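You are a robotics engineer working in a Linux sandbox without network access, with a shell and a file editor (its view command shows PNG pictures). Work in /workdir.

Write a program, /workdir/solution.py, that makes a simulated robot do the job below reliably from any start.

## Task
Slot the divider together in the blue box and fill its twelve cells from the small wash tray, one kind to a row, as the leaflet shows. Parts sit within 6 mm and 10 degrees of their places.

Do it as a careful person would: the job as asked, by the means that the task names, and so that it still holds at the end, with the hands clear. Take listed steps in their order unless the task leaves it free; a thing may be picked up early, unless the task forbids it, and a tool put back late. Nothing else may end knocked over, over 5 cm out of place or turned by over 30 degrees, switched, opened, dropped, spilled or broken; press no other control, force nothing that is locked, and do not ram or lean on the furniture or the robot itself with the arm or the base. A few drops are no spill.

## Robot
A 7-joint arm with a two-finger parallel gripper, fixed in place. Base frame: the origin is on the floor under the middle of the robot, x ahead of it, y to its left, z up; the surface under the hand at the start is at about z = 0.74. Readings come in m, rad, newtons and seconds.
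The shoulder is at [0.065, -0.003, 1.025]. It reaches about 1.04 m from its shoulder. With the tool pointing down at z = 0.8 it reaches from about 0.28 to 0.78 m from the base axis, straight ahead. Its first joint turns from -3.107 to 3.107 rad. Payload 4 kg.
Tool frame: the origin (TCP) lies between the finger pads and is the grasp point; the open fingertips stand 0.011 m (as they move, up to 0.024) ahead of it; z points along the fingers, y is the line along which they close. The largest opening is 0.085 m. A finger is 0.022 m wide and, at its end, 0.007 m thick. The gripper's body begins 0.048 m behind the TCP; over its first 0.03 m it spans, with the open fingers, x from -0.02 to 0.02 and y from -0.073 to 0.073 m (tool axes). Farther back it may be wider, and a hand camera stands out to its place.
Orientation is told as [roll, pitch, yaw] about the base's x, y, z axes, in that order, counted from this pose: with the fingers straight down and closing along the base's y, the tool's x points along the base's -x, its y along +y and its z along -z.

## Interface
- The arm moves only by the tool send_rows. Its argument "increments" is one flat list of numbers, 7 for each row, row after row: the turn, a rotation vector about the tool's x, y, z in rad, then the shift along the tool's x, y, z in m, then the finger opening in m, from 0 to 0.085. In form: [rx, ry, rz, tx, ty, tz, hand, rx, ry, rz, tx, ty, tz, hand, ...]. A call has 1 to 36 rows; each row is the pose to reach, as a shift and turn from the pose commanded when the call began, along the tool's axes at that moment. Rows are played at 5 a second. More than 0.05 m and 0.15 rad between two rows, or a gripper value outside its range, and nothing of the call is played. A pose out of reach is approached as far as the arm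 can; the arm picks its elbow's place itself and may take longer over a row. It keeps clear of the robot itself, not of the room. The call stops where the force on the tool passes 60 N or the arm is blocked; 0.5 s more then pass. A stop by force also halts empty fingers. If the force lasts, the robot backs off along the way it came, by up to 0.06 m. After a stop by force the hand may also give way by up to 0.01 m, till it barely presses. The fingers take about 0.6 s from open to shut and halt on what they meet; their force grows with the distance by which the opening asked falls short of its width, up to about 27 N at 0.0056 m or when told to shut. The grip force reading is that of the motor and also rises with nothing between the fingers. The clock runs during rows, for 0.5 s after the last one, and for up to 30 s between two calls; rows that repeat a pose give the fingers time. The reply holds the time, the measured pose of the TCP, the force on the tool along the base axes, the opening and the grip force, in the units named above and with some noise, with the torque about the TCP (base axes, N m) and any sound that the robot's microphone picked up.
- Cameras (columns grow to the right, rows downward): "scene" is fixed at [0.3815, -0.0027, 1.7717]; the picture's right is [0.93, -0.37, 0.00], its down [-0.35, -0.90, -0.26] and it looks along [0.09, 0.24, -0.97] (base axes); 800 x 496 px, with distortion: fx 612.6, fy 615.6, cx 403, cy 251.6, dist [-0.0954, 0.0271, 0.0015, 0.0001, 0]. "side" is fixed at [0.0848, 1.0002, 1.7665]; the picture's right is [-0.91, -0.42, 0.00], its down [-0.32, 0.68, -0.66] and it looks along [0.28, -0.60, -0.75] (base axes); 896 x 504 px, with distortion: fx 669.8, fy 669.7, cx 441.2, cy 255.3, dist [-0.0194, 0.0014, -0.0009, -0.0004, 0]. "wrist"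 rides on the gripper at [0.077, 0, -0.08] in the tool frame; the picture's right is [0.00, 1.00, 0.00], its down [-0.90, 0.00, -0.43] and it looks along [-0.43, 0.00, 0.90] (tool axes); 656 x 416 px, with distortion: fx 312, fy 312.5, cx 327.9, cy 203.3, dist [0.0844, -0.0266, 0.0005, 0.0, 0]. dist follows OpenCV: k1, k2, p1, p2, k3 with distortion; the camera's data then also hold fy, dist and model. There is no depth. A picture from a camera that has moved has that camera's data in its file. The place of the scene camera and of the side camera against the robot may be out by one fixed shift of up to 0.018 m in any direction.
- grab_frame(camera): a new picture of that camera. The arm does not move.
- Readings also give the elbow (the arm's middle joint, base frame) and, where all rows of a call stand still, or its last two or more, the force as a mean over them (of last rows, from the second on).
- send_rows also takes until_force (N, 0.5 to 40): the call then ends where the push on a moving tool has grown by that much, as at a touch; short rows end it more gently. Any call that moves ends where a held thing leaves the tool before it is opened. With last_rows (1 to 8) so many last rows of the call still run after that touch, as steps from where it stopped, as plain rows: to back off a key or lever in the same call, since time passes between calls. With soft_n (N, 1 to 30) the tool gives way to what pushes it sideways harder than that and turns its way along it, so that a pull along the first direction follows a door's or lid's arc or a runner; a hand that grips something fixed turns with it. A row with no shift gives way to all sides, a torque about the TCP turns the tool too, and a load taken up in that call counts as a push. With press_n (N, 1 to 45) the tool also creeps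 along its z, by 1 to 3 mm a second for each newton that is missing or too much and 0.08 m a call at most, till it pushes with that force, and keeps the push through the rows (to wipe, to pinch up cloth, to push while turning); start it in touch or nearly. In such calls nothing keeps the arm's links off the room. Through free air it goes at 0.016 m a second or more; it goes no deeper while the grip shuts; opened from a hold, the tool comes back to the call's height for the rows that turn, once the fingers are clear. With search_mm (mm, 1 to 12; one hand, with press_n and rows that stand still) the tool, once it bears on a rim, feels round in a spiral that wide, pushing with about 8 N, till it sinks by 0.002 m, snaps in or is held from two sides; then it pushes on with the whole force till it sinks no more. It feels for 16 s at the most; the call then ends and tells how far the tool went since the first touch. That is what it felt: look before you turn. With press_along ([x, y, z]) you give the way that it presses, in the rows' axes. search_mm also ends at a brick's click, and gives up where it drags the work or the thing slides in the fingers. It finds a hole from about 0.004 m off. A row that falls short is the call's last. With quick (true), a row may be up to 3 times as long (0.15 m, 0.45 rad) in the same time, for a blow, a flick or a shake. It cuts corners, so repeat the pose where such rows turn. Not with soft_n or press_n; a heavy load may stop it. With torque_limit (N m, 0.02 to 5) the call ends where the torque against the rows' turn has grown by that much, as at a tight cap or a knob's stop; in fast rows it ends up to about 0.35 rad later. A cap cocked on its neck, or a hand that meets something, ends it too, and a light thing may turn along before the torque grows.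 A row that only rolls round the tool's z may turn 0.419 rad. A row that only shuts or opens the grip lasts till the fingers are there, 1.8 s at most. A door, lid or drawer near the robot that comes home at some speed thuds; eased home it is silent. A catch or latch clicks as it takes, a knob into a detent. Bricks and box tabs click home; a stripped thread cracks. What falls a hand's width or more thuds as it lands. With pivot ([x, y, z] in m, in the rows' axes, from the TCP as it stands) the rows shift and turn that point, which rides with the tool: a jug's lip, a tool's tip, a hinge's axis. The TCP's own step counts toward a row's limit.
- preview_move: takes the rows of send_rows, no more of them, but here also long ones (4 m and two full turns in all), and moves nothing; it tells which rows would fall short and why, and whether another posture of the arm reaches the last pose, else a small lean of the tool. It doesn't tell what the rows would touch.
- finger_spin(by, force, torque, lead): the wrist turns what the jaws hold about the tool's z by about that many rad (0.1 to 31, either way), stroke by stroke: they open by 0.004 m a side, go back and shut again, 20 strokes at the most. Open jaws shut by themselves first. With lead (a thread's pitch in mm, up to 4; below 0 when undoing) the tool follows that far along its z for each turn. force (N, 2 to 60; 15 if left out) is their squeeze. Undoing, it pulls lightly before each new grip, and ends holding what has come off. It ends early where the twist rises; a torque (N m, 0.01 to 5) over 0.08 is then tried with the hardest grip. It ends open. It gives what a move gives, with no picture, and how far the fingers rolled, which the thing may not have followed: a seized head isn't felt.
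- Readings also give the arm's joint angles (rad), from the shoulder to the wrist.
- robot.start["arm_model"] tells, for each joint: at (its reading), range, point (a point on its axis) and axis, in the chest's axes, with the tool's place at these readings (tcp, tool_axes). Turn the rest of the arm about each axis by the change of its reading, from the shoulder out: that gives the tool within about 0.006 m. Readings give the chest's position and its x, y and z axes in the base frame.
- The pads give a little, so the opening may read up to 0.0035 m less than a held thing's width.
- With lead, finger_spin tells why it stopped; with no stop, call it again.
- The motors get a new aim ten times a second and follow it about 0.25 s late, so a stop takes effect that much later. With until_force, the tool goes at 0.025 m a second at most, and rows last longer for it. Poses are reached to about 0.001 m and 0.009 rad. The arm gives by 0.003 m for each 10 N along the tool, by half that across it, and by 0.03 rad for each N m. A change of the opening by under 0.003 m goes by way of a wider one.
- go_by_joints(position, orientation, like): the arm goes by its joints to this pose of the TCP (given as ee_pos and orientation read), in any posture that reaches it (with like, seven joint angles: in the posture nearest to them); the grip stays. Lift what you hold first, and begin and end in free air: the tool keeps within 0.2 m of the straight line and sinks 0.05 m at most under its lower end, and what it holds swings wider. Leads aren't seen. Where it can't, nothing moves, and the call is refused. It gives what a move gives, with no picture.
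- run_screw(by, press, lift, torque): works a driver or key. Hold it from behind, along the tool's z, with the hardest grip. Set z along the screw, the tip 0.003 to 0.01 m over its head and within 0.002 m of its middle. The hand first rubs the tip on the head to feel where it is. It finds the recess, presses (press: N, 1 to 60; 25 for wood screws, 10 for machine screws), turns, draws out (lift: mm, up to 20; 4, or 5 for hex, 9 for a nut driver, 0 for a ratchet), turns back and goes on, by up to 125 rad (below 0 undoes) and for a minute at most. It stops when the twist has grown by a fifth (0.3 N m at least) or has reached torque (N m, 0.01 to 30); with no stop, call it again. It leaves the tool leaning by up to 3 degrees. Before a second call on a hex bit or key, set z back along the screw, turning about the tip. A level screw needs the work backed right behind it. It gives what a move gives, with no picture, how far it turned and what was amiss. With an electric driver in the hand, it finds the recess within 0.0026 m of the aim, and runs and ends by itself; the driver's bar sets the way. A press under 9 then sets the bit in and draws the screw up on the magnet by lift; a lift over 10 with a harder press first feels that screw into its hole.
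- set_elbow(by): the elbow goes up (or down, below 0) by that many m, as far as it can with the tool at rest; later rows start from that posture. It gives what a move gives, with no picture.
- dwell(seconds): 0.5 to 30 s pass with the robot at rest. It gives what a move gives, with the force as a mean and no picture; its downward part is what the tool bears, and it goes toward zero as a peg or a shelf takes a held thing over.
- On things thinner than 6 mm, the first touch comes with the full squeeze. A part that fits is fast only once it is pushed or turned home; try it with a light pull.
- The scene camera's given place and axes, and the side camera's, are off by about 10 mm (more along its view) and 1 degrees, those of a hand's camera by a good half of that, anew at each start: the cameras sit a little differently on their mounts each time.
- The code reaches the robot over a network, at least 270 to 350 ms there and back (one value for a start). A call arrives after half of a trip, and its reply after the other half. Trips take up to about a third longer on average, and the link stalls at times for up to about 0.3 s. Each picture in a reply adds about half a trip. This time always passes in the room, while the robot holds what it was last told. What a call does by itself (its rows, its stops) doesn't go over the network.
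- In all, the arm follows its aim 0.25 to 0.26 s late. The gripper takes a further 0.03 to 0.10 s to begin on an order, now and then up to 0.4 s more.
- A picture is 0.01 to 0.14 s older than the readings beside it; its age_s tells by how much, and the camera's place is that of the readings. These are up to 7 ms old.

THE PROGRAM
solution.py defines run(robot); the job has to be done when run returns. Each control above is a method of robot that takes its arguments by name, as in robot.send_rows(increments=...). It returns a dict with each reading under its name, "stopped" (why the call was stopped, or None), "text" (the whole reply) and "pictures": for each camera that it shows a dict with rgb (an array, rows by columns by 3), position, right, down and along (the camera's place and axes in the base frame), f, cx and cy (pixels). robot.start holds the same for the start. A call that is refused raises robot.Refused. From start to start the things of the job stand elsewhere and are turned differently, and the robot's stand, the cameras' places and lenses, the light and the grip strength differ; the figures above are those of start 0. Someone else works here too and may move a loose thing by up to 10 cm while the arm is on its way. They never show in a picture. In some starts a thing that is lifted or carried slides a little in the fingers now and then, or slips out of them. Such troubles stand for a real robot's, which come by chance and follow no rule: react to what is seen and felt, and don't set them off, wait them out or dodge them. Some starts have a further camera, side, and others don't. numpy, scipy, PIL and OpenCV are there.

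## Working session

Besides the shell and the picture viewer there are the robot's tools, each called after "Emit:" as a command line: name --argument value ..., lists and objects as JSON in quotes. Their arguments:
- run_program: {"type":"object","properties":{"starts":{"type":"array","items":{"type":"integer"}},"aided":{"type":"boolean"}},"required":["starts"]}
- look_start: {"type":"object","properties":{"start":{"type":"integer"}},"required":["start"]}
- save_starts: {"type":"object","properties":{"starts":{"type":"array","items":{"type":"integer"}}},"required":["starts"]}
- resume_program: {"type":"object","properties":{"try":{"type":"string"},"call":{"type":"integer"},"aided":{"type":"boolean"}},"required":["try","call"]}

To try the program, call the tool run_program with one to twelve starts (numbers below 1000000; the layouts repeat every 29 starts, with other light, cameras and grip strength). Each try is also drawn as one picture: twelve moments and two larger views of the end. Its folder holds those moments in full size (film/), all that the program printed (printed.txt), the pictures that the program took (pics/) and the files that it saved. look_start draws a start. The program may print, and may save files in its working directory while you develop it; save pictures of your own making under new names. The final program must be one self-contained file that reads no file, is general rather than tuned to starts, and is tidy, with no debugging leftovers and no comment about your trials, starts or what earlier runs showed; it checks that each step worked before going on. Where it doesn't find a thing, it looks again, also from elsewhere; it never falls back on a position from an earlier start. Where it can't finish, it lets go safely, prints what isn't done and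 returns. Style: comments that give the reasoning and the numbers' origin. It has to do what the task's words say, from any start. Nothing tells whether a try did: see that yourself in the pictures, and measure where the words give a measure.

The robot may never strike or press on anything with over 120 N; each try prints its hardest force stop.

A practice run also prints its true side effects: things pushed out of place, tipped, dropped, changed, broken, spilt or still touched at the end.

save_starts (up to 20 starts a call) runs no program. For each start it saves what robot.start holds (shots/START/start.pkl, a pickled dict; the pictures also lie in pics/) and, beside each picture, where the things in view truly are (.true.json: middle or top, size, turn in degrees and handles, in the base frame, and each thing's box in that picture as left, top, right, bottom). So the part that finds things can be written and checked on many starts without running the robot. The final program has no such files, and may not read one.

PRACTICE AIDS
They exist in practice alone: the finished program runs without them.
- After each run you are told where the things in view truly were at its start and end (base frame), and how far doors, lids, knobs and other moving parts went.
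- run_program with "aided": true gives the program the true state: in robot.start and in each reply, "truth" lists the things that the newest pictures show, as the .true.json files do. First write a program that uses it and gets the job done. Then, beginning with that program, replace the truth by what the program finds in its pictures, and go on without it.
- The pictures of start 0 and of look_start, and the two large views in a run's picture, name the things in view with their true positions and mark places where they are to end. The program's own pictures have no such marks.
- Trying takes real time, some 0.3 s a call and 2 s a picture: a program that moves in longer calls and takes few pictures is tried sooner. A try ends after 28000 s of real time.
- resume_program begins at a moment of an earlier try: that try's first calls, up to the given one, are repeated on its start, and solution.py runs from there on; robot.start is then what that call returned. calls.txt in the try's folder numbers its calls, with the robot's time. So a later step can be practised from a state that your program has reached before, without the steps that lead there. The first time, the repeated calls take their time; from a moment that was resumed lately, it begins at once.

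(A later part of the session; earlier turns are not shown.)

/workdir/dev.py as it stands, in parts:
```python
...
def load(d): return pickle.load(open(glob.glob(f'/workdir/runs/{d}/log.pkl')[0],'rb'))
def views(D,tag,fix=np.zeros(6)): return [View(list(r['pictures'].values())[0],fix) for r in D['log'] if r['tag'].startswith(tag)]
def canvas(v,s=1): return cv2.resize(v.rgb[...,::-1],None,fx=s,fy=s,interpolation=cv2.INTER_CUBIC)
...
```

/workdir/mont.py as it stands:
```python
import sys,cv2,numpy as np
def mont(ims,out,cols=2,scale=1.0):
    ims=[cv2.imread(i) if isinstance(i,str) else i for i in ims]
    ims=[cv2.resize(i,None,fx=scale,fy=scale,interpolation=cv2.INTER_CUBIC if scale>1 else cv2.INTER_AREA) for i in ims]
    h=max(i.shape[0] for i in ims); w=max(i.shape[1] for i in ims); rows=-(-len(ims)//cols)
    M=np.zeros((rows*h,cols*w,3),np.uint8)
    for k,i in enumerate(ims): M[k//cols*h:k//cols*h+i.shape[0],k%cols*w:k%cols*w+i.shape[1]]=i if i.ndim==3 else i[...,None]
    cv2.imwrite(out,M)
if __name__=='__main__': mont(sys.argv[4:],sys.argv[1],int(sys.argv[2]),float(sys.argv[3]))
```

```bash
cd /workdir; for s in 1 4 5 6 7 10; do echo S$s; grep -E "MOVED|LOST|STOP|no plan" runs/006_start$s/out.txt | cut -c1-250 | sort | uniq -c; done; grep -E "==|in hand|RESULT|depth left" runs/006_start10/out.txt | cut -c1-130 | head -30; cat > ana.py <<'EOF'
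import re,sys,glob,numpy as np
for f in sorted(glob.glob(sys.argv[1])):
    cur=None;rows=[]
    for l in open(f):
        if l.startswith('=='): cur=l[:60]; rows=[]
        m=re.match(r'\s+(\w+) in hand \[(.*)\] tilt (\d+) yaw (\S+)',l)
        if m: rows.append((m[1],np.array(m[2].split(),float),int(m[3]),float(m[4])))
        if l.startswith('RESULT') or l.startswith('LOST'):
            if max(abs(r[1]-rows[0][1]).max() for r in rows)>2 or max(r[2] for r in rows)>2:
                print(f,cur); [print('    ',r) for r in rows]; print(l[:120])
EOF
python ana.py 'runs/006*/out.txt'
```

```text
S1
      4 no plan
S4
      4 no plan
S5
      4 no plan
S6
      3 no plan
S7
      6 no plan
S10
      5 no plan
== 1 {'name': 'long divider strip', 'centre': [0.401, 0.579, 0.771], 'size': [0.163, 0.003, 0.038], 'yaw': -67.0, 'tilt': 0, 'foot
    shut in hand [ 2.   0.1 21.6] tilt 0 yaw -0.0 w 0.0027
    lift in hand [ 1.7  0.6 21.8] tilt 0 yaw -0.0 w 0.0027
    hover in hand [ 1.7 -0.1 21.2] tilt 0 yaw -0.2 w 0.0027
    depth left 5 [ 2.33  0.43 40.2 ]
    in in hand [ 1.9  0.3 21.2] tilt 0 yaw -0.2 w 0.0027
    depth left 8 [ 0.49  0.99 37.  ]
    in in hand [ 1.4  0.1 22. ] tilt 4 yaw 0.1 w 0.0027
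    depth left 12 [ 0.42  0.92 20.4 ]
    in in hand [ 1.7 -0.  21.4] tilt 14 yaw 0.2 w 0.0027
RESULT 1 [ 2.12  0.92 39.  ] 0.0 15 [0.745, 0.824] [0.512, 0.429, 0.763]
== 2 {'name': 'long divider strip', 'centre': [0.366, 0.565, 0.771], 'size': [0.163, 0.003, 0.038], 'yaw': -67.0, 'tilt': 0, 'foot
    shut in hand [-1.5 -0.2 22.8] tilt 0 yaw -0.0 w 0.0029
    lift in hand [-1.1  0.2 23.3] tilt 0 yaw -0.1 w 0.0028
    hover in hand [-1.1  0.5 22.8] tilt 1 yaw -0.5 w 0.0028
    depth left 5 [-1.48 -1.13 39.  ]
    in in hand [-0.3 -0.1 23. ] tilt 2 yaw 0.4 w 0.0028
    depth left 8 [ 1.34 -0.14  2.7 ]
    in in hand [-0.2  0.  22.7] tilt 1 yaw 0.3 w 0.0028
RESULT 2 [ 0.71 -0.92 19.  ] 0.0 0 [0.746, 0.784] [0.512, 0.428, 0.763]
== 3 {'name': 'short divider strip', 'centre': [0.33, 0.55, 0.771], 'size': [0.121, 0.003, 0.038], 'yaw': -67.0, 'tilt': 0, 'foot_
    shut in hand [ 0.  -0.1 21.2] tilt 0 yaw 0.4 w 0.0026
    lift in hand [ 0.2 -0.3 20.6] tilt 0 yaw 0.4 w 0.0026
    hover in hand [-0.1  0.1 20.5] tilt 0 yaw 0.2 w 0.0026
    depth left 5 [ 1.34  1.2  37.5 ]
    in in hand [-0.4  0.3 20.5] tilt 0 yaw 0.2 w 0.0026
    depth left 8 [ 1.41  0.71 16.2 ]
    in in hand [-0.1  0.2 21.2] tilt 1 yaw 0.3 w 0.0026
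    depth left 12 [ 0.85  0.71 15.7 ]
    in in hand [-0.7  0.1 20.7] tilt 1 yaw -0.0 w 0.0026
runs/006_start10/out.txt == 1 {'name': 'long divider strip', 'centre': [0.401, 0.579,
     ('shut', array([ 2. ,  0.1, 21.6]), 0, -0.0)
     ('lift', array([ 1.7,  0.6, 21.8]), 0, -0.0)
     ('hover', array([ 1.7, -0.1, 21.2]), 0, -0.2)
     ('in', array([ 1.9,  0.3, 21.2]), 0, -0.2)
     ('in', array([ 1.4,  0.1, 22. ]), 4, 0.1)
     ('in', array([ 1.7, -0. , 21.4]), 14, 0.2)
RESULT 1 [ 2.12  0.92 39.  ] 0.0 15 [0.745, 0.824] [0.512, 0.429, 0.763]

runs/006_start10/out.txt == 4 {'name': 'short divider strip', 'centre': [0.295, 0.535
     ('shut', array([-0.4, -0.2, 20.5]), 0, -0.0)
     ('lift', array([-0.5, -0.6, 20.4]), 0, -0.0)
     ('hover', array([-0.1, -0.4, 20.4]), 3, -0.3)
     ('in', array([-0.2, -0.5, 20.4]), 4, -0.3)
     ('in', array([ 0. , -0.2, 20.3]), 4, 0.0)
     ('in', array([-0.7,  0. , 19.9]), 4, -0.0)
RESULT 4 [ 2.12 -0.71 46.  ] 5.0 13 [0.769, 0.814] [0.513, 0.426, 0.763]

runs/006_start10/out.txt == 5 {'name': 'short divider strip', 'centre': [0.258, 0.519
     ('shut', array([ 2.1, -0.1, 20.7]), 0, 0.2)
     ('lift', array([ 1.7,  0.2, 21. ]), 0, 0.2)
     ('hover', array([ 2.6, -0. , 19.9]), 10, -0.2)
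     ('in', array([ 1.4,  0.3, 19.8]), 11, -0.1)
     ('in', array([ 1.5, -0.6, 19.8]), 10, -0.2)
     ('in', array([ 1.7, -0.4, 19.5]), 11, -0.0)
RESULT 5 [ 1.84 -1.41 73.  ] 3.0 15 [0.785, 0.852] [0.513, 0.426, 0.763]
```

Emit:
run_program --starts '[11,12,13,14,15,16,17,18]' --aided true

```text
start 11: the program ran to its end; ended at 320 s after 150 calls; force stops 0; side effects: none; picture: runs/007_start11/film.png
truly, at the start (base frame, m): blue divider box middle [0.382, 0.438, 0.763], turned -43.0 degrees; long divider strip middle [0.177, 0.643, 0.771], turned -18.0 degrees; long divider strip middle [0.165, 0.607, 0.771], turned -18.0 degrees; short divider strip middle [0.153, 0.571, 0.771], turned -18.0 degrees; short divider strip middle [0.141, 0.535, 0.771], turned -18.0 degrees; short divider strip middle [0.129, 0.499, 0.771], turned -18.0 degrees; brass hose tail middle [0.185, 0.339, 0.77], turned 103.0 degrees; brass hose tail middle [0.331, 0.173, 0.77], turned 79.0 degrees; brass hose tail middle [0.369, 0.303, 0.77], turned -32.0 degrees; brass hose tail middle [0.258, 0.406, 0.77], turned -87.0 degrees; red capped nipple middle [0.297, 0.352, 0.769], turned 25.0 degrees; red capped nipple middle [0.552, 0.077, 0.769], turned -31.0 degrees; red capped nipple middle [0.667, 0.332, 0.769], turned 15.0 degrees; red capped nipple middle [0.579, 0.136, 0.769], turned -52.0 degrees; green collared coupling middle [0.679, 0.214, 0.768], turned -76.0 degrees; green collared coupling middle [0.318, 0.275, 0.768], turned 60.0 degrees
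truly, at the end (base frame, m): blue divider box middle [0.382, 0.438, 0.763], turned -43.0 degrees; long divider strip middle [0.397, 0.454, 0.765], turned -43.0 degrees; long divider strip middle [0.368, 0.423, 0.765], turned -43.0 degrees; short divider strip middle [0.351, 0.467, 0.765], turned -133.0 degrees; short divider strip middle [0.382, 0.439, 0.765], turned -133.0 degrees; short divider strip middle [0.413, 0.41, 0.765], turned -133.0 degrees; brass hose tail middle [0.365, 0.511, 0.776], turned 77.0 degrees; brass hose tail middle [0.396, 0.483, 0.776], turned 77.0 degrees; brass hose tail middle [0.425, 0.454, 0.776], turned -44.0 degrees; brass hose tail middle [0.457, 0.426, 0.776], turned -103.0 degrees; red capped nipple middle [0.335, 0.48, 0.775], turned 17.0 degrees; red capped nipple middle [0.552, 0.077, 0.769], turned -31.0 degrees; red capped nipple middle [0.667, 0.332, 0.769], turned 15.0 degrees; red capped nipple middle [0.428, 0.396, 0.775], turned -64.0 degrees; green collared coupling middle [0.307, 0.45, 0.774], turned -44.0 degrees; green collared coupling middle [0.338, 0.421, 0.774], turned 77.0 degrees

start 12: the program ran to its end; ended at 184 s after 85 calls; force stops 0; side effects: none; picture: runs/007_start12/film.png
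truly, at the start (base frame, m): blue divider box middle [0.566, 0.414, 0.763], turned -40.0 degrees; long divider strip middle [0.369, 0.555, 0.771], turned -68.0 degrees; long divider strip middle [0.334, 0.541, 0.771], turned -68.0 degrees; short divider strip middle [0.298, 0.527, 0.771], turned -68.0 degrees; short divider strip middle [0.263, 0.513, 0.771], turned -68.0 degrees; short divider strip middle [0.228, 0.498, 0.771], turned -68.0 degrees; brass hose tail middle [0.438, 0.355, 0.77], turned 124.0 degrees; brass hose tail middle [0.758, 0.07, 0.77], turned -153.0 degrees; brass hose tail middle [0.607, 0.071, 0.77], turned -53.0 degrees; brass hose tail middle [0.573, 0.113, 0.77], turned 40.0 degrees; red capped nipple middle [0.784, 0.347, 0.769], turned 35.0 degrees; red capped nipple middle [0.832, 0.131, 0.769], turned -37.0 degrees; red capped nipple middle [0.528, 0.295, 0.769], turned -148.0 degrees; red capped nipple middle [0.869, 0.192, 0.769], turned -124.0 degrees; green collared coupling middle [0.697, 0.154, 0.774], turned -176.0 degrees; green collared coupling middle [0.697, 0.307, 0.774], turned 160.0 degrees
truly, at the end (base frame, m): blue divider box middle [0.563, 0.417, 0.763], turned -40.0 degrees; long divider strip middle [0.577, 0.433, 0.765], turned 140.0 degrees; long divider strip middle [0.55, 0.401, 0.765], turned 140.0 degrees; short divider strip middle [0.531, 0.444, 0.765], turned -130.0 degrees; short divider strip middle [0.563, 0.417, 0.765], turned -130.0 degrees; short divider strip middle [0.595, 0.39, 0.765], turned -130.0 degrees; brass hose tail middle [0.543, 0.489, 0.776], turned 140.0 degrees; brass hose tail middle [0.758, 0.07, 0.77], turned -153.0 degrees; brass hose tail middle [0.607, 0.071, 0.77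], turned -53.0 degrees; brass hose tail middle [0.573, 0.113, 0.77], turned 40.0 degrees; red capped nipple middle [0.784, 0.347, 0.769], turned 35.0 degrees; red capped nipple middle [0.832, 0.131, 0.769], turned -37.0 degrees; red capped nipple middle [0.58, 0.405, 0.775], turned -161.0 degrees; red capped nipple middle [0.869, 0.192, 0.769], turned -124.0 degrees; green collared coupling middle [0.489, 0.425, 0.774], turned -160.0 degrees; green collared coupling middle [0.697, 0.307, 0.774], turned 160.0 degrees

start 13: the program ran to its end; ended at 171 s after 78 calls; force stops 0; side effects: none; picture: runs/007_start13/film.png
truly, at the start (base frame, m): blue divider box middle [0.594, 0.431, 0.763], turned -46.0 degrees; long divider strip middle [0.408, 0.582, 0.771], turned -58.0 degrees; long divider strip middle [0.375, 0.562, 0.771], turned -58.0 degrees; short divider strip middle [0.343, 0.542, 0.771], turned -58.0 degrees; short divider strip middle [0.311, 0.522, 0.771], turned -58.0 degrees; short divider strip middle [0.279, 0.502, 0.771], turned -58.0 degrees; brass hose tail middle [0.542, 0.323, 0.77], turned 132.0 degrees; brass hose tail middle [0.507, 0.361, 0.77], turned -38.0 degrees; brass hose tail middle [0.694, 0.153, 0.776], turned 169.0 degrees; brass hose tail middle [0.426, 0.364, 0.77], turned -82.0 degrees; red capped nipple middle [0.798, 0.121, 0.769], turned -34.0 degrees; red capped nipple middle [0.906, 0.343, 0.769], turned 1.0 degrees; red capped nipple middle [0.529, 0.252, 0.769], turned -10.0 degrees; red capped nipple middle [0.735, 0.068, 0.769], turned 79.0 degrees; green collared coupling middle [0.482, 0.291, 0.768], turned -12.0 degrees; green collared coupling middle [0.637, 0.098, 0.768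], turned -91.0 degrees
truly, at the end (base frame, m): blue divider box middle [0.597, 0.433, 0.763], turned -46.0 degrees; long divider strip middle [0.408, 0.583, 0.771], turned -58.0 degrees; long divider strip middle [0.582, 0.418, 0.765], turned 134.0 degrees; short divider strip middle [0.568, 0.464, 0.765], turned -136.0 degrees; short divider strip middle [0.598, 0.433, 0.765], turned -136.0 degrees; short divider strip middle [0.626, 0.402, 0.765], turned -136.0 degrees; brass hose tail middle [0.542, 0.323, 0.77], turned 132.0 degrees; brass hose tail middle [0.507, 0.361, 0.77], turned -38.0 degrees; brass hose tail middle [0.694, 0.153, 0.776], turned 169.0 degrees; brass hose tail middle [0.426, 0.364, 0.77], turned -82.0 degrees; red capped nipple middle [0.798, 0.121, 0.769], turned -34.0 degrees; red capped nipple middle [0.906, 0.343, 0.769], turned 1.0 degrees; red capped nipple middle [0.613, 0.415, 0.775], turned 14.0 degrees; red capped nipple middle [0.735, 0.068, 0.769], turned 79.0 degrees; green collared coupling middle [0.523, 0.447, 0.774], turned 14.0 degrees; green collared coupling middle [0.551, 0.417, 0.774], turned -47.0 degrees

start 14: the program ran to its end; ended at 298 s after 137 calls; force stops 0; side effects: none; picture: runs/007_start14/film.png
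truly, at the start (base frame, m): blue divider box middle [0.548, 0.353, 0.763], turned -41.0 degrees; long divider strip middle [0.369, 0.509, 0.771], turned -47.0 degrees; long divider strip middle [0.341, 0.483, 0.771], turned -47.0 degrees; short divider strip middle [0.313, 0.457, 0.771], turned -47.0 degrees; short divider strip middle [0.285, 0.432, 0.771], turned -47.0 degrees; short divider strip middle [0.257, 0.406, 0.771], turned -47.0 degrees; brass hose tail middle [0.407, 0.293, 0.77], turned -93.0 degrees; brass hose tail middle [0.525, 0.155, 0.77], turned 94.0 degrees; brass hose tail middle [0.908, 0.137, 0.77], turned 23.0 degrees; brass hose tail middle [0.437, 0.178, 0.77], turned 113.0 degrees; red capped nipple middle [0.734, -0.008, 0.769], turned 90.0 degrees; red capped nipple middle [0.508, 0.233, 0.769], turned 95.0 degrees; red capped nipple middle [0.659, 0.198, 0.775], turned 146.0 degrees; red capped nipple middle [0.469, 0.12, 0.769], turned 40.0 degrees; green collared coupling middle [0.598, 0.233, 0.768], turned -42.0 degrees; green collared coupling middle [0.553, 0.047, 0.768], turned -100.0 degrees
truly, at the end (base frame, m): blue divider box middle [0.551, 0.351, 0.763], turned -41.0 degrees; long divider strip middle [0.565, 0.366, 0.765], turned 139.0 degrees; long divider strip middle [0.538, 0.335, 0.765], turned 139.0 degrees; short divider strip middle [0.519, 0.378, 0.765], turned -131.0 degrees; short divider strip middle [0.551, 0.351, 0.765], turned -131.0 degrees; short divider strip middle [0.583, 0.323, 0.765], turned -131.0 degrees; brass hose tail middle [0.531, 0.424, 0.776], turned -101.0 degrees; brass hose tail middle [0.563, 0.395, 0.776], turned 139.0 degrees; brass hose tail middle [0.908, 0.137, 0.77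], turned 23.0 degrees; brass hose tail middle [0.626, 0.34, 0.776], turned 139.0 degrees; red capped nipple middle [0.734, -0.008, 0.769], turned 90.0 degrees; red capped nipple middle [0.536, 0.365, 0.775], turned 142.0 degrees; red capped nipple middle [0.567, 0.336, 0.775], turned -161.0 degrees; red capped nipple middle [0.599, 0.308, 0.775], turned 79.0 degrees; green collared coupling middle [0.477, 0.36, 0.774], turned -36.0 degrees; green collared coupling middle [0.508, 0.331, 0.774], turned -42.0 degrees

start 15: the program ran to its end; ended at 254 s after 121 calls; force stops 0; side effects: none; picture: runs/007_start15/film.png
truly, at the start (base frame, m): blue divider box middle [0.454, 0.352, 0.763], turned 30.0 degrees; long divider strip middle [0.301, 0.501, 0.771], turned -48.0 degrees; long divider strip middle [0.273, 0.475, 0.771], turned -48.0 degrees; short divider strip middle [0.245, 0.45, 0.771], turned -48.0 degrees; short divider strip middle [0.217, 0.424, 0.771], turned -48.0 degrees; short divider strip middle [0.189, 0.398, 0.771], turned -48.0 degrees; brass hose tail middle [0.356, 0.196, 0.77], turned -156.0 degrees; brass hose tail middle [0.608, -0.05, 0.77], turned -80.0 degrees; brass hose tail middle [0.665, 0.122, 0.776], turned 141.0 degrees; brass hose tail middle [0.433, 0.117, 0.77], turned -95.0 degrees; red capped nipple middle [0.843, 0.155, 0.769], turned 36.0 degrees; red capped nipple middle [0.506, 0.201, 0.769], turned -136.0 degrees; red capped nipple middle [0.341, 0.268, 0.769], turned -40.0 degrees; red capped nipple middle [0.74, 0.064, 0.769], turned 167.0 degrees; green collared coupling middle [0.627, 0.083, 0.774], turned -176.0 degrees; green collared coupling middle [0.495, 0.053, 0.768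], turned -101.0 degrees
truly, at the end (base frame, m): blue divider box middle [0.453, 0.349, 0.763], turned 30.0 degrees; long divider strip middle [0.442, 0.367, 0.765], turned -150.0 degrees; long divider strip middle [0.463, 0.331, 0.765], turned -150.0 degrees; short divider strip middle [0.417, 0.328, 0.765], turned -60.0 degrees; short divider strip middle [0.452, 0.349, 0.765], turned -60.0 degrees; short divider strip middle [0.489, 0.369, 0.765], turned -60.0 degrees; brass hose tail middle [0.378, 0.352, 0.776], turned -150.0 degrees; brass hose tail middle [0.608, -0.05, 0.77], turned -80.0 degrees; brass hose tail middle [0.45, 0.395, 0.776], turned 150.0 degrees; brass hose tail middle [0.433, 0.117, 0.77], turned -95.0 degrees; red capped nipple middle [0.843, 0.155, 0.769], turned 36.0 degrees; red capped nipple middle [0.432, 0.337, 0.775], turned -150.0 degrees; red capped nipple middle [0.473, 0.36, 0.775], turned 30.0 degrees; red capped nipple middle [0.74, 0.064, 0.769], turned 167.0 degrees; green collared coupling middle [0.419, 0.282, 0.774], turned -150.0 degrees; green collared coupling middle [0.455, 0.302, 0.774], turned -90.0 degrees

start 16: the program ran to its end; ended at 230 s after 106 calls; force stops 0; side effects: none; picture: runs/007_start16/film.png
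truly, at the start (base frame, m): blue divider box middle [0.488, 0.473, 0.763], turned 138.0 degrees; long divider strip middle [0.368, 0.627, 0.771], turned -63.0 degrees; long divider strip middle [0.335, 0.609, 0.771], turned -63.0 degrees; short divider strip middle [0.301, 0.592, 0.771], turned -63.0 degrees; short divider strip middle [0.267, 0.574, 0.771], turned -63.0 degrees; short divider strip middle [0.233, 0.557, 0.771], turned -63.0 degrees; brass hose tail middle [0.819, 0.234, 0.77], turned 73.0 degrees; brass hose tail middle [0.512, 0.307, 0.77], turned -16.0 degrees; brass hose tail middle [0.7, 0.228, 0.776], turned 141.0 degrees; brass hose tail middle [0.347, 0.431, 0.77], turned 112.0 degrees; red capped nipple middle [0.877, 0.306, 0.769], turned -72.0 degrees; red capped nipple middle [0.75, 0.164, 0.769], turned -151.0 degrees; red capped nipple middle [0.549, 0.347, 0.769], turned 53.0 degrees; red capped nipple middle [0.73, 0.101, 0.769], turned -48.0 degrees; green collared coupling middle [0.525, 0.136, 0.768], turned -26.0 degrees; green collared coupling middle [0.662, 0.062, 0.768], turned -96.0 degrees
truly, at the end (base frame, m): blue divider box middle [0.486, 0.471, 0.763], turned 138.0 degrees; long divider strip middle [0.499, 0.486, 0.765], turned 138.0 degrees; long divider strip middle [0.471, 0.455, 0.765], turned 138.0 degrees; short divider strip middle [0.454, 0.498, 0.765], turned -132.0 degrees; short divider strip middle [0.485, 0.47, 0.765], turned -132.0 degrees; short divider strip middle [0.517, 0.442, 0.765], turned -132.0 degrees; brass hose tail middle [0.819, 0.234, 0.77], turned 73.0 degrees; brass hose tail middle [0.497, 0.516, 0.776], turned 78.0 degrees; brass hose tail middle [0.531, 0.487, 0.776],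 turned 79.0 degrees; brass hose tail middle [0.561, 0.459, 0.776], turned 18.0 degrees; red capped nipple middle [0.877, 0.306, 0.769], turned -72.0 degrees; red capped nipple middle [0.75, 0.164, 0.769], turned -151.0 degrees; red capped nipple middle [0.502, 0.457, 0.775], turned 78.0 degrees; red capped nipple middle [0.73, 0.101, 0.769], turned -48.0 degrees; green collared coupling middle [0.411, 0.483, 0.774], turned 18.0 degrees; green collared coupling middle [0.662, 0.062, 0.768], turned -96.0 degrees

start 17: the program ran to its end; ended at 269 s after 128 calls; force stops 0; side effects: none; picture: runs/007_start17/film.png
truly, at the start (base frame, m): blue divider box middle [0.539, 0.425, 0.763], turned -45.0 degrees; long divider strip middle [0.391, 0.543, 0.771], turned -63.0 degrees; long divider strip middle [0.357, 0.526, 0.771], turned -63.0 degrees; short divider strip middle [0.324, 0.509, 0.771], turned -63.0 degrees; short divider strip middle [0.29, 0.492, 0.771], turned -63.0 degrees; short divider strip middle [0.256, 0.474, 0.771], turned -63.0 degrees; brass hose tail middle [0.865, 0.264, 0.77], turned 180.0 degrees; brass hose tail middle [0.746, 0.089, 0.77], turned 97.0 degrees; brass hose tail middle [0.487, 0.266, 0.77], turned 139.0 degrees; brass hose tail middle [0.583, 0.192, 0.776], turned 164.0 degrees; red capped nipple middle [0.628, 0.055, 0.769], turned 109.0 degrees; red capped nipple middle [0.572, 0.285, 0.769], turned 28.0 degrees; red capped nipple middle [0.659, 0.269, 0.775], turned 146.0 degrees; red capped nipple middle [0.794, 0.331, 0.769], turned -39.0 degrees; green collared coupling middle [0.7, 0.004, 0.768], turned -106.0 degrees; green collared coupling middle [0.541, 0.133, 0.768], turned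 -65.0 degrees
truly, at the end (base frame, m): blue divider box middle [0.539, 0.423, 0.763], turned -45.0 degrees; long divider strip middle [0.553, 0.438, 0.765], turned 135.0 degrees; long divider strip middle [0.523, 0.408, 0.765], turned 135.0 degrees; short divider strip middle [0.509, 0.453, 0.765], turned -135.0 degrees; short divider strip middle [0.471, 0.44, 0.789], turned -115.0 degrees; short divider strip middle [0.568, 0.393, 0.765], turned -135.0 degrees; brass hose tail middle [0.865, 0.264, 0.77], turned 180.0 degrees; brass hose tail middle [0.808, 0.107, 0.753], turned 102.0 degrees; brass hose tail middle [0.582, 0.437, 0.776], turned 135.0 degrees; brass hose tail middle [0.612, 0.407, 0.776], turned -165.0 degrees; red capped nipple middle [0.498, 0.468, 0.817], turned 135.0 degrees; red capped nipple middle [0.526, 0.438, 0.775], turned 15.0 degrees; red capped nipple middle [0.554, 0.408, 0.775], turned -165.0 degrees; red capped nipple middle [0.794, 0.331, 0.769], turned -39.0 degrees; green collared coupling middle [0.7, 0.004, 0.768], turned -106.0 degrees; green collared coupling middle [0.495, 0.409, 0.774], turned -46.0 degrees

start 18: the program ran to its end; ended at 267 s after 121 calls; force stops 0; side effects: none; picture: runs/007_start18/film.png
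truly, at the start (base frame, m): blue divider box middle [0.53, 0.274, 0.763], turned -147.0 degrees; long divider strip middle [0.364, 0.481, 0.771], turned -48.0 degrees; long divider strip middle [0.336, 0.456, 0.771], turned -48.0 degrees; short divider strip middle [0.308, 0.43, 0.771], turned -48.0 degrees; short divider strip middle [0.28, 0.405, 0.771], turned -48.0 degrees; short divider strip middle [0.252, 0.379, 0.771], turned -48.0 degrees; brass hose tail middle [0.754, -0.009, 0.77], turned -162.0 degrees; brass hose tail middle [0.351, 0.265, 0.77], turned 87.0 degrees; brass hose tail middle [0.7, 0.086, 0.776], turned 141.0 degrees; brass hose tail middle [0.342, 0.178, 0.77], turned -165.0 degrees; red capped nipple middle [0.405, 0.144, 0.769], turned -38.0 degrees; red capped nipple middle [0.7, 0.163, 0.775], turned 150.0 degrees; red capped nipple middle [0.77, 0.072, 0.769], turned 13.0 degrees; red capped nipple middle [0.465, 0.102, 0.769], turned 52.0 degrees; green collared coupling middle [0.895, 0.173, 0.768], turned 125.0 degrees; green collared coupling middle [0.8, 0.213, 0.768], turned -101.0 degrees
truly, at the end (base frame, m): blue divider box middle [0.528, 0.273, 0.763], turned -147.0 degrees; long divider strip middle [0.539, 0.256, 0.765], turned -147.0 degrees; long divider strip middle [0.516, 0.291, 0.765], turned -147.0 degrees; short divider strip middle [0.563, 0.296, 0.765], turned 123.0 degrees; short divider strip middle [0.528, 0.274, 0.765], turned 123.0 degrees; short divider strip middle [0.492, 0.252, 0.79], turned 123.0 degrees; brass hose tail middle [0.754, -0.009, 0.77], turned -162.0 degrees; brass hose tail middle [0.569, 0.251, 0.776], turned 94.0 degrees; brass hose tail middle [0.534, 0.225, 0.776],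 turned 153.0 degrees; brass hose tail middle [0.498, 0.204, 0.776], turned -147.0 degrees; red capped nipple middle [0.582, 0.308, 0.775], turned -27.0 degrees; red capped nipple middle [0.546, 0.283, 0.775], turned 153.0 degrees; red capped nipple middle [0.77, 0.072, 0.769], turned 13.0 degrees; red capped nipple middle [0.475, 0.239, 0.775], turned 93.0 degrees; green collared coupling middle [0.895, 0.173, 0.768], turned 125.0 degrees; green collared coupling middle [0.8, 0.213, 0.768], turned -101.0 degrees
```

```bash
cd /workdir; for s in runs/007_*; do echo $s; grep -E "MOVED|LOST|STOP" $s/out.txt | cut -c1-400 ; done; python ana.py 'runs/007*/out.txt' | head -80
```

```text
runs/007_start11
STOP time_s: 240.6 | ee_pos: [0.5513, 0.0791, 0.8356] | orientation: [0.021, -0.003, -2.101] | ft_force: [-2.3, 2.7, 0.0] | moment: [-0.18, -0.17, -0.02] | gripper_width: 0.0401 | finger_force: 0.1 | joint angles: [0.112, 0.67, -0.086, 1.635, 0.094, 0.827, 0.798] | elbow: [0.3198, 0.0216, 1.3562] | joints allow a turn about the tool's z of: [4.712, -2.967] | chest position: [0.0001, 0.0, 1.0248] |
LOST {'name': 'red capped nipple', 'centre': [0.552, 0.077, 0.769], 'size': [0.03, 0.035, 0.058], 'yaw': -31.0, 'tilt': 0, 'foot_top_z': [0.74, 0.798]} [0.37 0.45 0.87]
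runs/007_start12
BOX MOVED
runs/007_start13
runs/007_start14
runs/007_start15
runs/007_start16
runs/007_start17
STOP time_s: 97.9 | ee_pos: [0.5391, 0.4226, 0.8701] | orientation: [-0.007, -0.004, -2.36] | ft_force: [0.0, -0.4, 0.3] | moment: [0.0, 0.03, -0.01] | gripper_width: 0.0 | finger_force: 17.7 | joint angles: [0.705, 0.942, -0.033, 0.93, 0.023, 1.274, 0.052] | elbow: [0.3254, 0.2176, 1.2687] | joints allow a turn about the tool's z of: [3.491, -3.316] | chest position: [-0.0001, 0.0, 1.0247] | ches
LOST {'name': 'short divider strip', 'centre': [0.469, 0.439, 0.787], 'size': [0.121, 0.003, 0.038], 'yaw': -114.0, 'tilt': 90, 'foot_top_z': [0.786, 0.789]} [0.54 0.42 0.87]
STOP time_s: 134.8 | ee_pos: [0.7463, 0.0886, 0.8969] | orientation: [-0.002, -0.002, -3.018] | ft_force: [-0.2, 0.0, 0.1] | moment: [-0.02, 0.04, 0.03] | gripper_width: 0.0 | finger_force: 18.1 | joint angles: [0.143, 1.117, 0.082, 0.463, -0.075, 1.566, 0.017] | elbow: [0.4354, 0.0508, 1.2111] | joints allow a turn about the tool's z of: [3.142, -3.142] | chest position: [-0.0001, 0.0, 1.0247] | 
LOST {'name': 'brass hose tail', 'centre': [0.808, 0.107, 0.753], 'size': [0.03, 0.035, 0.06], 'yaw': 102.0, 'tilt': 100, 'foot_top_z': [0.726, 0.781]} [0.75 0.09 0.9 ]
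runs/007_start18
runs/007_start11/out.txt == 11 {'name': 'red capped nipple', 'centre': [0.552, 0.077,
     ('shut', array([ 0.6, -0.4, 66.9]), 0, 89.9)
     ('lift', array([  1.8,  -1.7, 152.8]), 0, 90.0)
     ('hover', array([-146.4,  391.7,   95.9]), 0, 102.5)
LOST {'name': 'red capped nipple', 'centre': [0.552, 0.077, 0.769], 'size': [0.03, 0.035, 0.058], 'yaw': -31.0, 'tilt': 
runs/007_start11/out.txt == 13 {'name': 'red capped nipple', 'centre': [0.579, 0.136,
     ('shut', array([ 2.4, -0.1, 41.2]), 2, 90.6)
     ('lift', array([ 2.8,  0. , 41.5]), 2, 90.6)
     ('hover', array([ 2.4, -0.6, 41.1]), 2, 90.5)
     ('in', array([ 2.1, -0. , 40.8]), 2, 90.5)
     ('in', array([ 2.6, -0.6, 40.8]), 1, 90.5)
     ('in', array([ 3.5, -0.1, 41. ]), 3, 90.4)
RESULT 13 [-0.71  0.66 29.  ] -21.0 0 [0.746, 0.804] [0.382, 0.438, 0.763]

runs/007_start17/out.txt == 4 {'name': 'short divider strip', 'centre': [0.289, 0.492
     ('shut', array([-1.4, -0.2, 21.1]), 0, -0.1)
     ('lift', array([-1.3,  0.1, 21. ]), 0, -0.1)
     ('hover', array([-37.9, -60.4,  83.7]), 90, 21.2)
LOST {'name': 'short divider strip', 'centre': [0.469, 0.439, 0.787], 'size': [0.121, 0.003, 0.038], 'yaw': -114.0, 'til
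runs/007_start17/out.txt == 7 {'name': 'brass hose tail', 'centre': [0.746, 0.089, 0.
     ('shut', array([-0.2,  0.2, 41.3]), 0, -90.1)
     ('lift', array([ 63.8, -10.4, 143.8]), 100, -85.1)
     ('hover', array([ 63.8, -10.4, 143.8]), 100, -85.1)
LOST {'name': 'brass hose tail', 'centre': [0.808, 0.107, 0.753], 'size': [0.03, 0.035, 0.06], 'yaw': 102.0, 'tilt': 100
runs/007_start17/out.txt == 10 {'name': 'red capped nipple', 'centre': [0.628, 0.055,
     ('shut', array([ 1. , -0.6, 28.1]), 0, -90.0)
     ('lift', array([ 0.7, -0.5, 27.9]), 0, -90.0)
     ('hover', array([ 0.4,  0.6, 28. ]), 0, -90.0)
     ('in', array([ 0.2,  0. , 28. ]), 0, -90.0)
     ('in', array([-0.1,  0.2, 27.8]), 2, -90.1)
     ('in', array([-0.4, -0.5, 27.5]), 3, -90.2)
RESULT 10 [ 2.19 -0.   71.  ] 0.0 6 [0.786, 0.848] [0.539, 0.423, 0.763]

runs/007_start18/out.txt == 5 {'name': 'short divider strip', 'centre': [0.25, 0.379,
     ('shut', array([-1.7,  0.1, 18.9]), 0, 0.3)
     ('lift', array([-1.9,  0.1, 18.9]), 0, 0.3)
     ('hover', array([-2. ,  0.5, 18.5]), 0, 0.4)
     ('in', array([-2. , -0.2, 19. ]), 0, 0.3)
     ('in', array([-2.1, -0.4, 18.9]), 0, 0.3)
     ('in', array([-1.7, -0.3, 17.7]), 14, -0.0)
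RESULT 5 [-0.37 -1.99 44.  ] 0.0 14 [0.757, 0.824] [0.528, 0.273, 0.763]
```

```bash
cd /workdir; grep -A14 -E "^== (4|7|10) " runs/007_start17/out.txt | grep -v STOP | cut -c1-260; grep -A5 "^== 11" runs/007_start11/out.txt | cut -c1-330 | grep -v STOP; ls runs/007_start17/pics
```

```text
== 4 {'name': 'short divider strip', 'centre': [0.289, 0.492, 0.771], 'size': [0.121, 0.003, 0.038], 'yaw': -63.0, 'tilt': 0, 'foot_top_z': [0.752, 0.79]}
above t 87.1 err [ 1.2 -1.5 -0.1] [-0.91  1.78  3.56] z 0.8769 F [ 0.   0.1 -0.6] None w 0.0239 0.2 None 
near t 88.6 err [ 0.3  0.9 -0.1] [-3.15  1.76  1.55] z 0.8219 F [1.  1.  0.8] None w 0.0239 0.0 None 
down t 90.9 err [-0.5  0.3 -0.2] [-1.36  2.67  1.56] z 0.7918 F [ 0.4  0.1 -0.1] None w 0.0239 0.0 None 
shut t 92.5 err [-0.4  0.4  0.1] [-1.36  2.67  1.56] z 0.7921 F [0.5 0.4 0. ] [-0.05, -0.01, -0.08] w 0.0027 17.7 None 
    shut in hand [-1.4 -0.2 21.1] tilt 0 yaw -0.1 w 0.0027
lift t 94.6 err [-0.6  0.2  0. ] [-1.36  2.67  1.56] z 0.877 F [ 0.4 -0.6  0.4] None w 0.0027 17.2 None 
    lift in hand [-1.3  0.1 21. ] tilt 0 yaw -0.1 w 0.0027
carry t 97.9 err [0. 0. 0.] [0. 0. 0.] z 0.8701 F [ 0.  -0.4  0.3] None w 0.0 17.7 stopped in row 11: the held thing left the tool; the commanded pose is now the measured one 
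    hover in hand [-37.9 -60.4  83.7] tilt 90 yaw 21.2 w 0.0
wait t 100.5 err [-0.3  0.1  0. ] [-0.71 -2.12  2.01] z 0.8701 F [ 0.1  0.  -0.6] [-0.2, -0.24, -0.01] w 0.0 18.0 None 
LOST {'name': 'short divider strip', 'centre': [0.469, 0.439, 0.787], 'size': [0.121, 0.003, 0.038], 'yaw': -114.0, 'tilt': 90, 'foot_top_z': [0.786, 0.789]} [0.54 0.42 0.87]
up t 102.1 err [-0.1 -0.4  1.1] [-0.71 -2.12  2.01] z 0.9512 F [-0.2  0.3  0.8] None w 0.0 18.0 None 
== 5 {'name': 'short divider strip', 'centre': [0.255, 0.474, 0.771], 'size': [0.121, 0.003, 0.038], 'yaw': -63.0, 'tilt': 0, 'foot_top_z': [0.752, 0.79]}
--
== 7 {'name': 'brass hose tail', 'centre': [0.746, 0.089, 0.77], 'size': [0.03, 0.035, 0.06], 'yaw': 97.0, 'tilt': 0, 'foot_top_z': [0.74, 0.8]}
above t 127.3 err [-0.7 -0.5  0.9] [1.62 3.22 0.42] z 0.8969 F [-0.2 -0.1 -0.1] None w 0.0401 0.0 None 
near t 128.8 err [-0.7  1.3  0.9] [1.74 2.23 1.42] z 0.8419 F [ 0.  -0.2 -0.1] None w 0.0401 0.0 None 
down t 131.0 err [ 0.2  0.2 -0.1] [1.62 3.22 1.42] z 0.8109 F [-0.3  0.2 -0.5] None w 0.0401 0.0 None 
shut t 132.5 err [0.3 0.2 0.3] [1.74 2.23 1.42] z 0.8113 F [-0.2  0.1  0.3] [-0.07, -0.08, 0.2] w 0.0164 22.1 None 
    shut in hand [-0.2  0.2 41.3] tilt 0 yaw -90.1 w 0.0164
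lift t 134.8 err [0. 0. 0.] [0. 0. 0.] z 0.8969 F [-0.2  0.   0.1] None w 0.0 18.1 stopped in row 6: the held thing left the tool; the commanded pose is now the measured one 
    lift in hand [ 63.8 -10.4 143.8] tilt 100 yaw -85.1 w 0.0
    hover in hand [ 63.8 -10.4 143.8] tilt 100 yaw -85.1 w 0.0
wait t 137.3 err [ 0.   0.  -0.3] [0. 0. 0.] z 0.8966 F [1.1 0.  0.5] [-0.06, 0.08, -0.12] w 0.0 17.6 None 
LOST {'name': 'brass hose tail', 'centre': [0.808, 0.107, 0.753], 'size': [0.03, 0.035, 0.06], 'yaw': 102.0, 'tilt': 100, 'foot_top_z': [0.726, 0.781]} [0.75 0.09 0.9 ]
up t 139.3 err [  0.6   0.3 -11. ] [ 0.86 -6.95  0.  ] z 0.9659 F [-0.4  0.6  0.3] None w 0.0 18.3 None 
== 8 {'name': 'brass hose tail', 'centre': [0.487, 0.266, 0.77], 'size': [0.03, 0.035, 0.06], 'yaw': 139.0, 'tilt': 0, 'foot_top_z': [0.74, 0.8]}
above t 143.5 err [ -0.8  -1.  -14.6] [ 2.01 -8.36  1.36] z 0.8814 F [-0.3  0.7 -0.4] None w 0.0401 0.0 None 
--
== 10 {'name': 'red capped nipple', 'centre': [0.628, 0.055, 0.769], 'size': [0.03, 0.035, 0.058], 'yaw': 109.0, 'tilt': 0, 'foot_top_z': [0.74, 0.798]}
above t 184.2 err [ -0.6  -0.6 -11.7] [ 2.93 -8.51 -0.02] z 0.8823 F [-0.3 -0.1 -0.4] None w 0.0407 0.2 None 
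near t 185.7 err [ -1.5  -0.8 -11.6] [ 2.93 -8.51 -0.02] z 0.8274 F [-0.1  0.1  0.1] None w 0.0407 0.2 None 
down t 188.0 err [ -1.1  -1.1 -12.2] [ 2.28 -6.62 -0.02] z 0.7968 F [0.3 0.4 1. ] None w 0.0407 0.0 None 
shut t 189.4 err [ -1.   -1.  -11.9] [ 2.93 -8.51 -0.02] z 0.7971 F [ 0.6 -0.2 -0.4] [0.26, 0.19, 0.33] w 0.0228 22.1 None 
    shut in hand [ 1.  -0.6 28.1] tilt 0 yaw -90.0 w 0.0228
lift t 191.5 err [ -1.7  -0.8 -12.1] [ 2.93 -8.51 -0.02] z 0.8819 F [-0.2 -0.1  0.1] None w 0.0228 22.2 None 
    lift in hand [ 0.7 -0.5 27.9] tilt 0 yaw -90.0 w 0.0228
carry t 194.9 err [ -1.75   1.35 -11.7 ] [ 2.84 -7.07  2.18] z 0.8883 F [-0.2 -0.3 -1.4] None w 0.0228 21.4 None 
hover t 196.3 err [ -1.35   0.45 -13.  ] [ 2.83 -7.07  0.18] z 0.852 F [ 0.4  0.7 -1. ] None w 0.0228 21.2 None 
    hover in hand [ 0.4  0.6 28. ] tilt 0 yaw -90.0 w 0.0228
insert t 197.9 err [0. 0. 0.] [0. 0. 0.] z 0.846 F [ 0.5 -1.1  1.2] None w 0.0228 21.9 stopped in row 2: the force on the tool changed by as much as was asked; the commanded pose now lies on the row's line, as far along as the tool got 
    depth left 5 [-0.78 -0.42 31.  ]
    in in hand [ 0.2  0.  28. ] tilt 0 yaw -90.0 w 0.0228
insert t 199.4 err [0. 0. 0.] [0. 0. 0.] z 0.8458 F [ 0.5 -0.4 -0.7] None w 0.0228 22.0 stopped in row 2: the force on the tool changed by as much as was asked; the commanded pose now lies on the row's line, as far along as the tool got 
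== 11 {'name': 'red capped nipple', 'centre': [0.552, 0.077, 0.769], 'size': [0.03, 0.035, 0.058], 'yaw': -31.0, 'tilt': 0, 'foot_top_z': [0.74, 0.798]}
above t 237.6 err [-1.8  2.   0.2] [-9.4  -6.05 10.87] z 0.8942 F [-4.   7.   0.7] None w 0.0401 0.0 None 
near t 239.2 err [-0.8  2.2  1.3] [-14.71 -11.03   8.91] z 0.8403 F [-4.7  4.7  2.5] None w 0.0401 0.4 None 
down t 240.6 err [0. 0. 0.] [0. 0. 0.] z 0.8356 F [-2.3  2.7  0. ] None w 0.0401 0.1 stopped in row 2: the force on the tool changed by as much as was asked; the commanded pose now lies on the row's line, as far along as the tool got 
shut t 242.3 err [ 0.9 -2.5  0.3] [ 8.98 19.09 -9.08] z 0.8359 F [ 0.4 -0.1  0. ] [-0.91, 0.77, 0.59] w 0.0 29.6 None 
000_scene.json
000_scene.png
000_side.json
000_side.png
000_wrist.json
000_wrist.png
004_wrist.json
004_wrist.png
005_scene.json
005_scene.png
058_wrist.json
058_wrist.png
061_wrist.json
061_wrist.png
082_wrist.json
082_wrist.png
085_wrist.json
085_wrist.png
```

```bash
cd /workdir
cat > t9.py <<'EOF'
from dev import *
D=load('004_start3'); V=views(D,'survey')
mont([canvas(v) for v in V],'v/a.png',2)
V=views(D,'strip'); D2=load('005_start0'); W=views(D2,'above')
mont([canvas(V[1]),canvas(W[4]),canvas(views(D2,'held1')[4]),canvas(views(D2,'held2')[4])],'v/b.png',2)
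EOF
python t9.py
```

```text
(no output)
```

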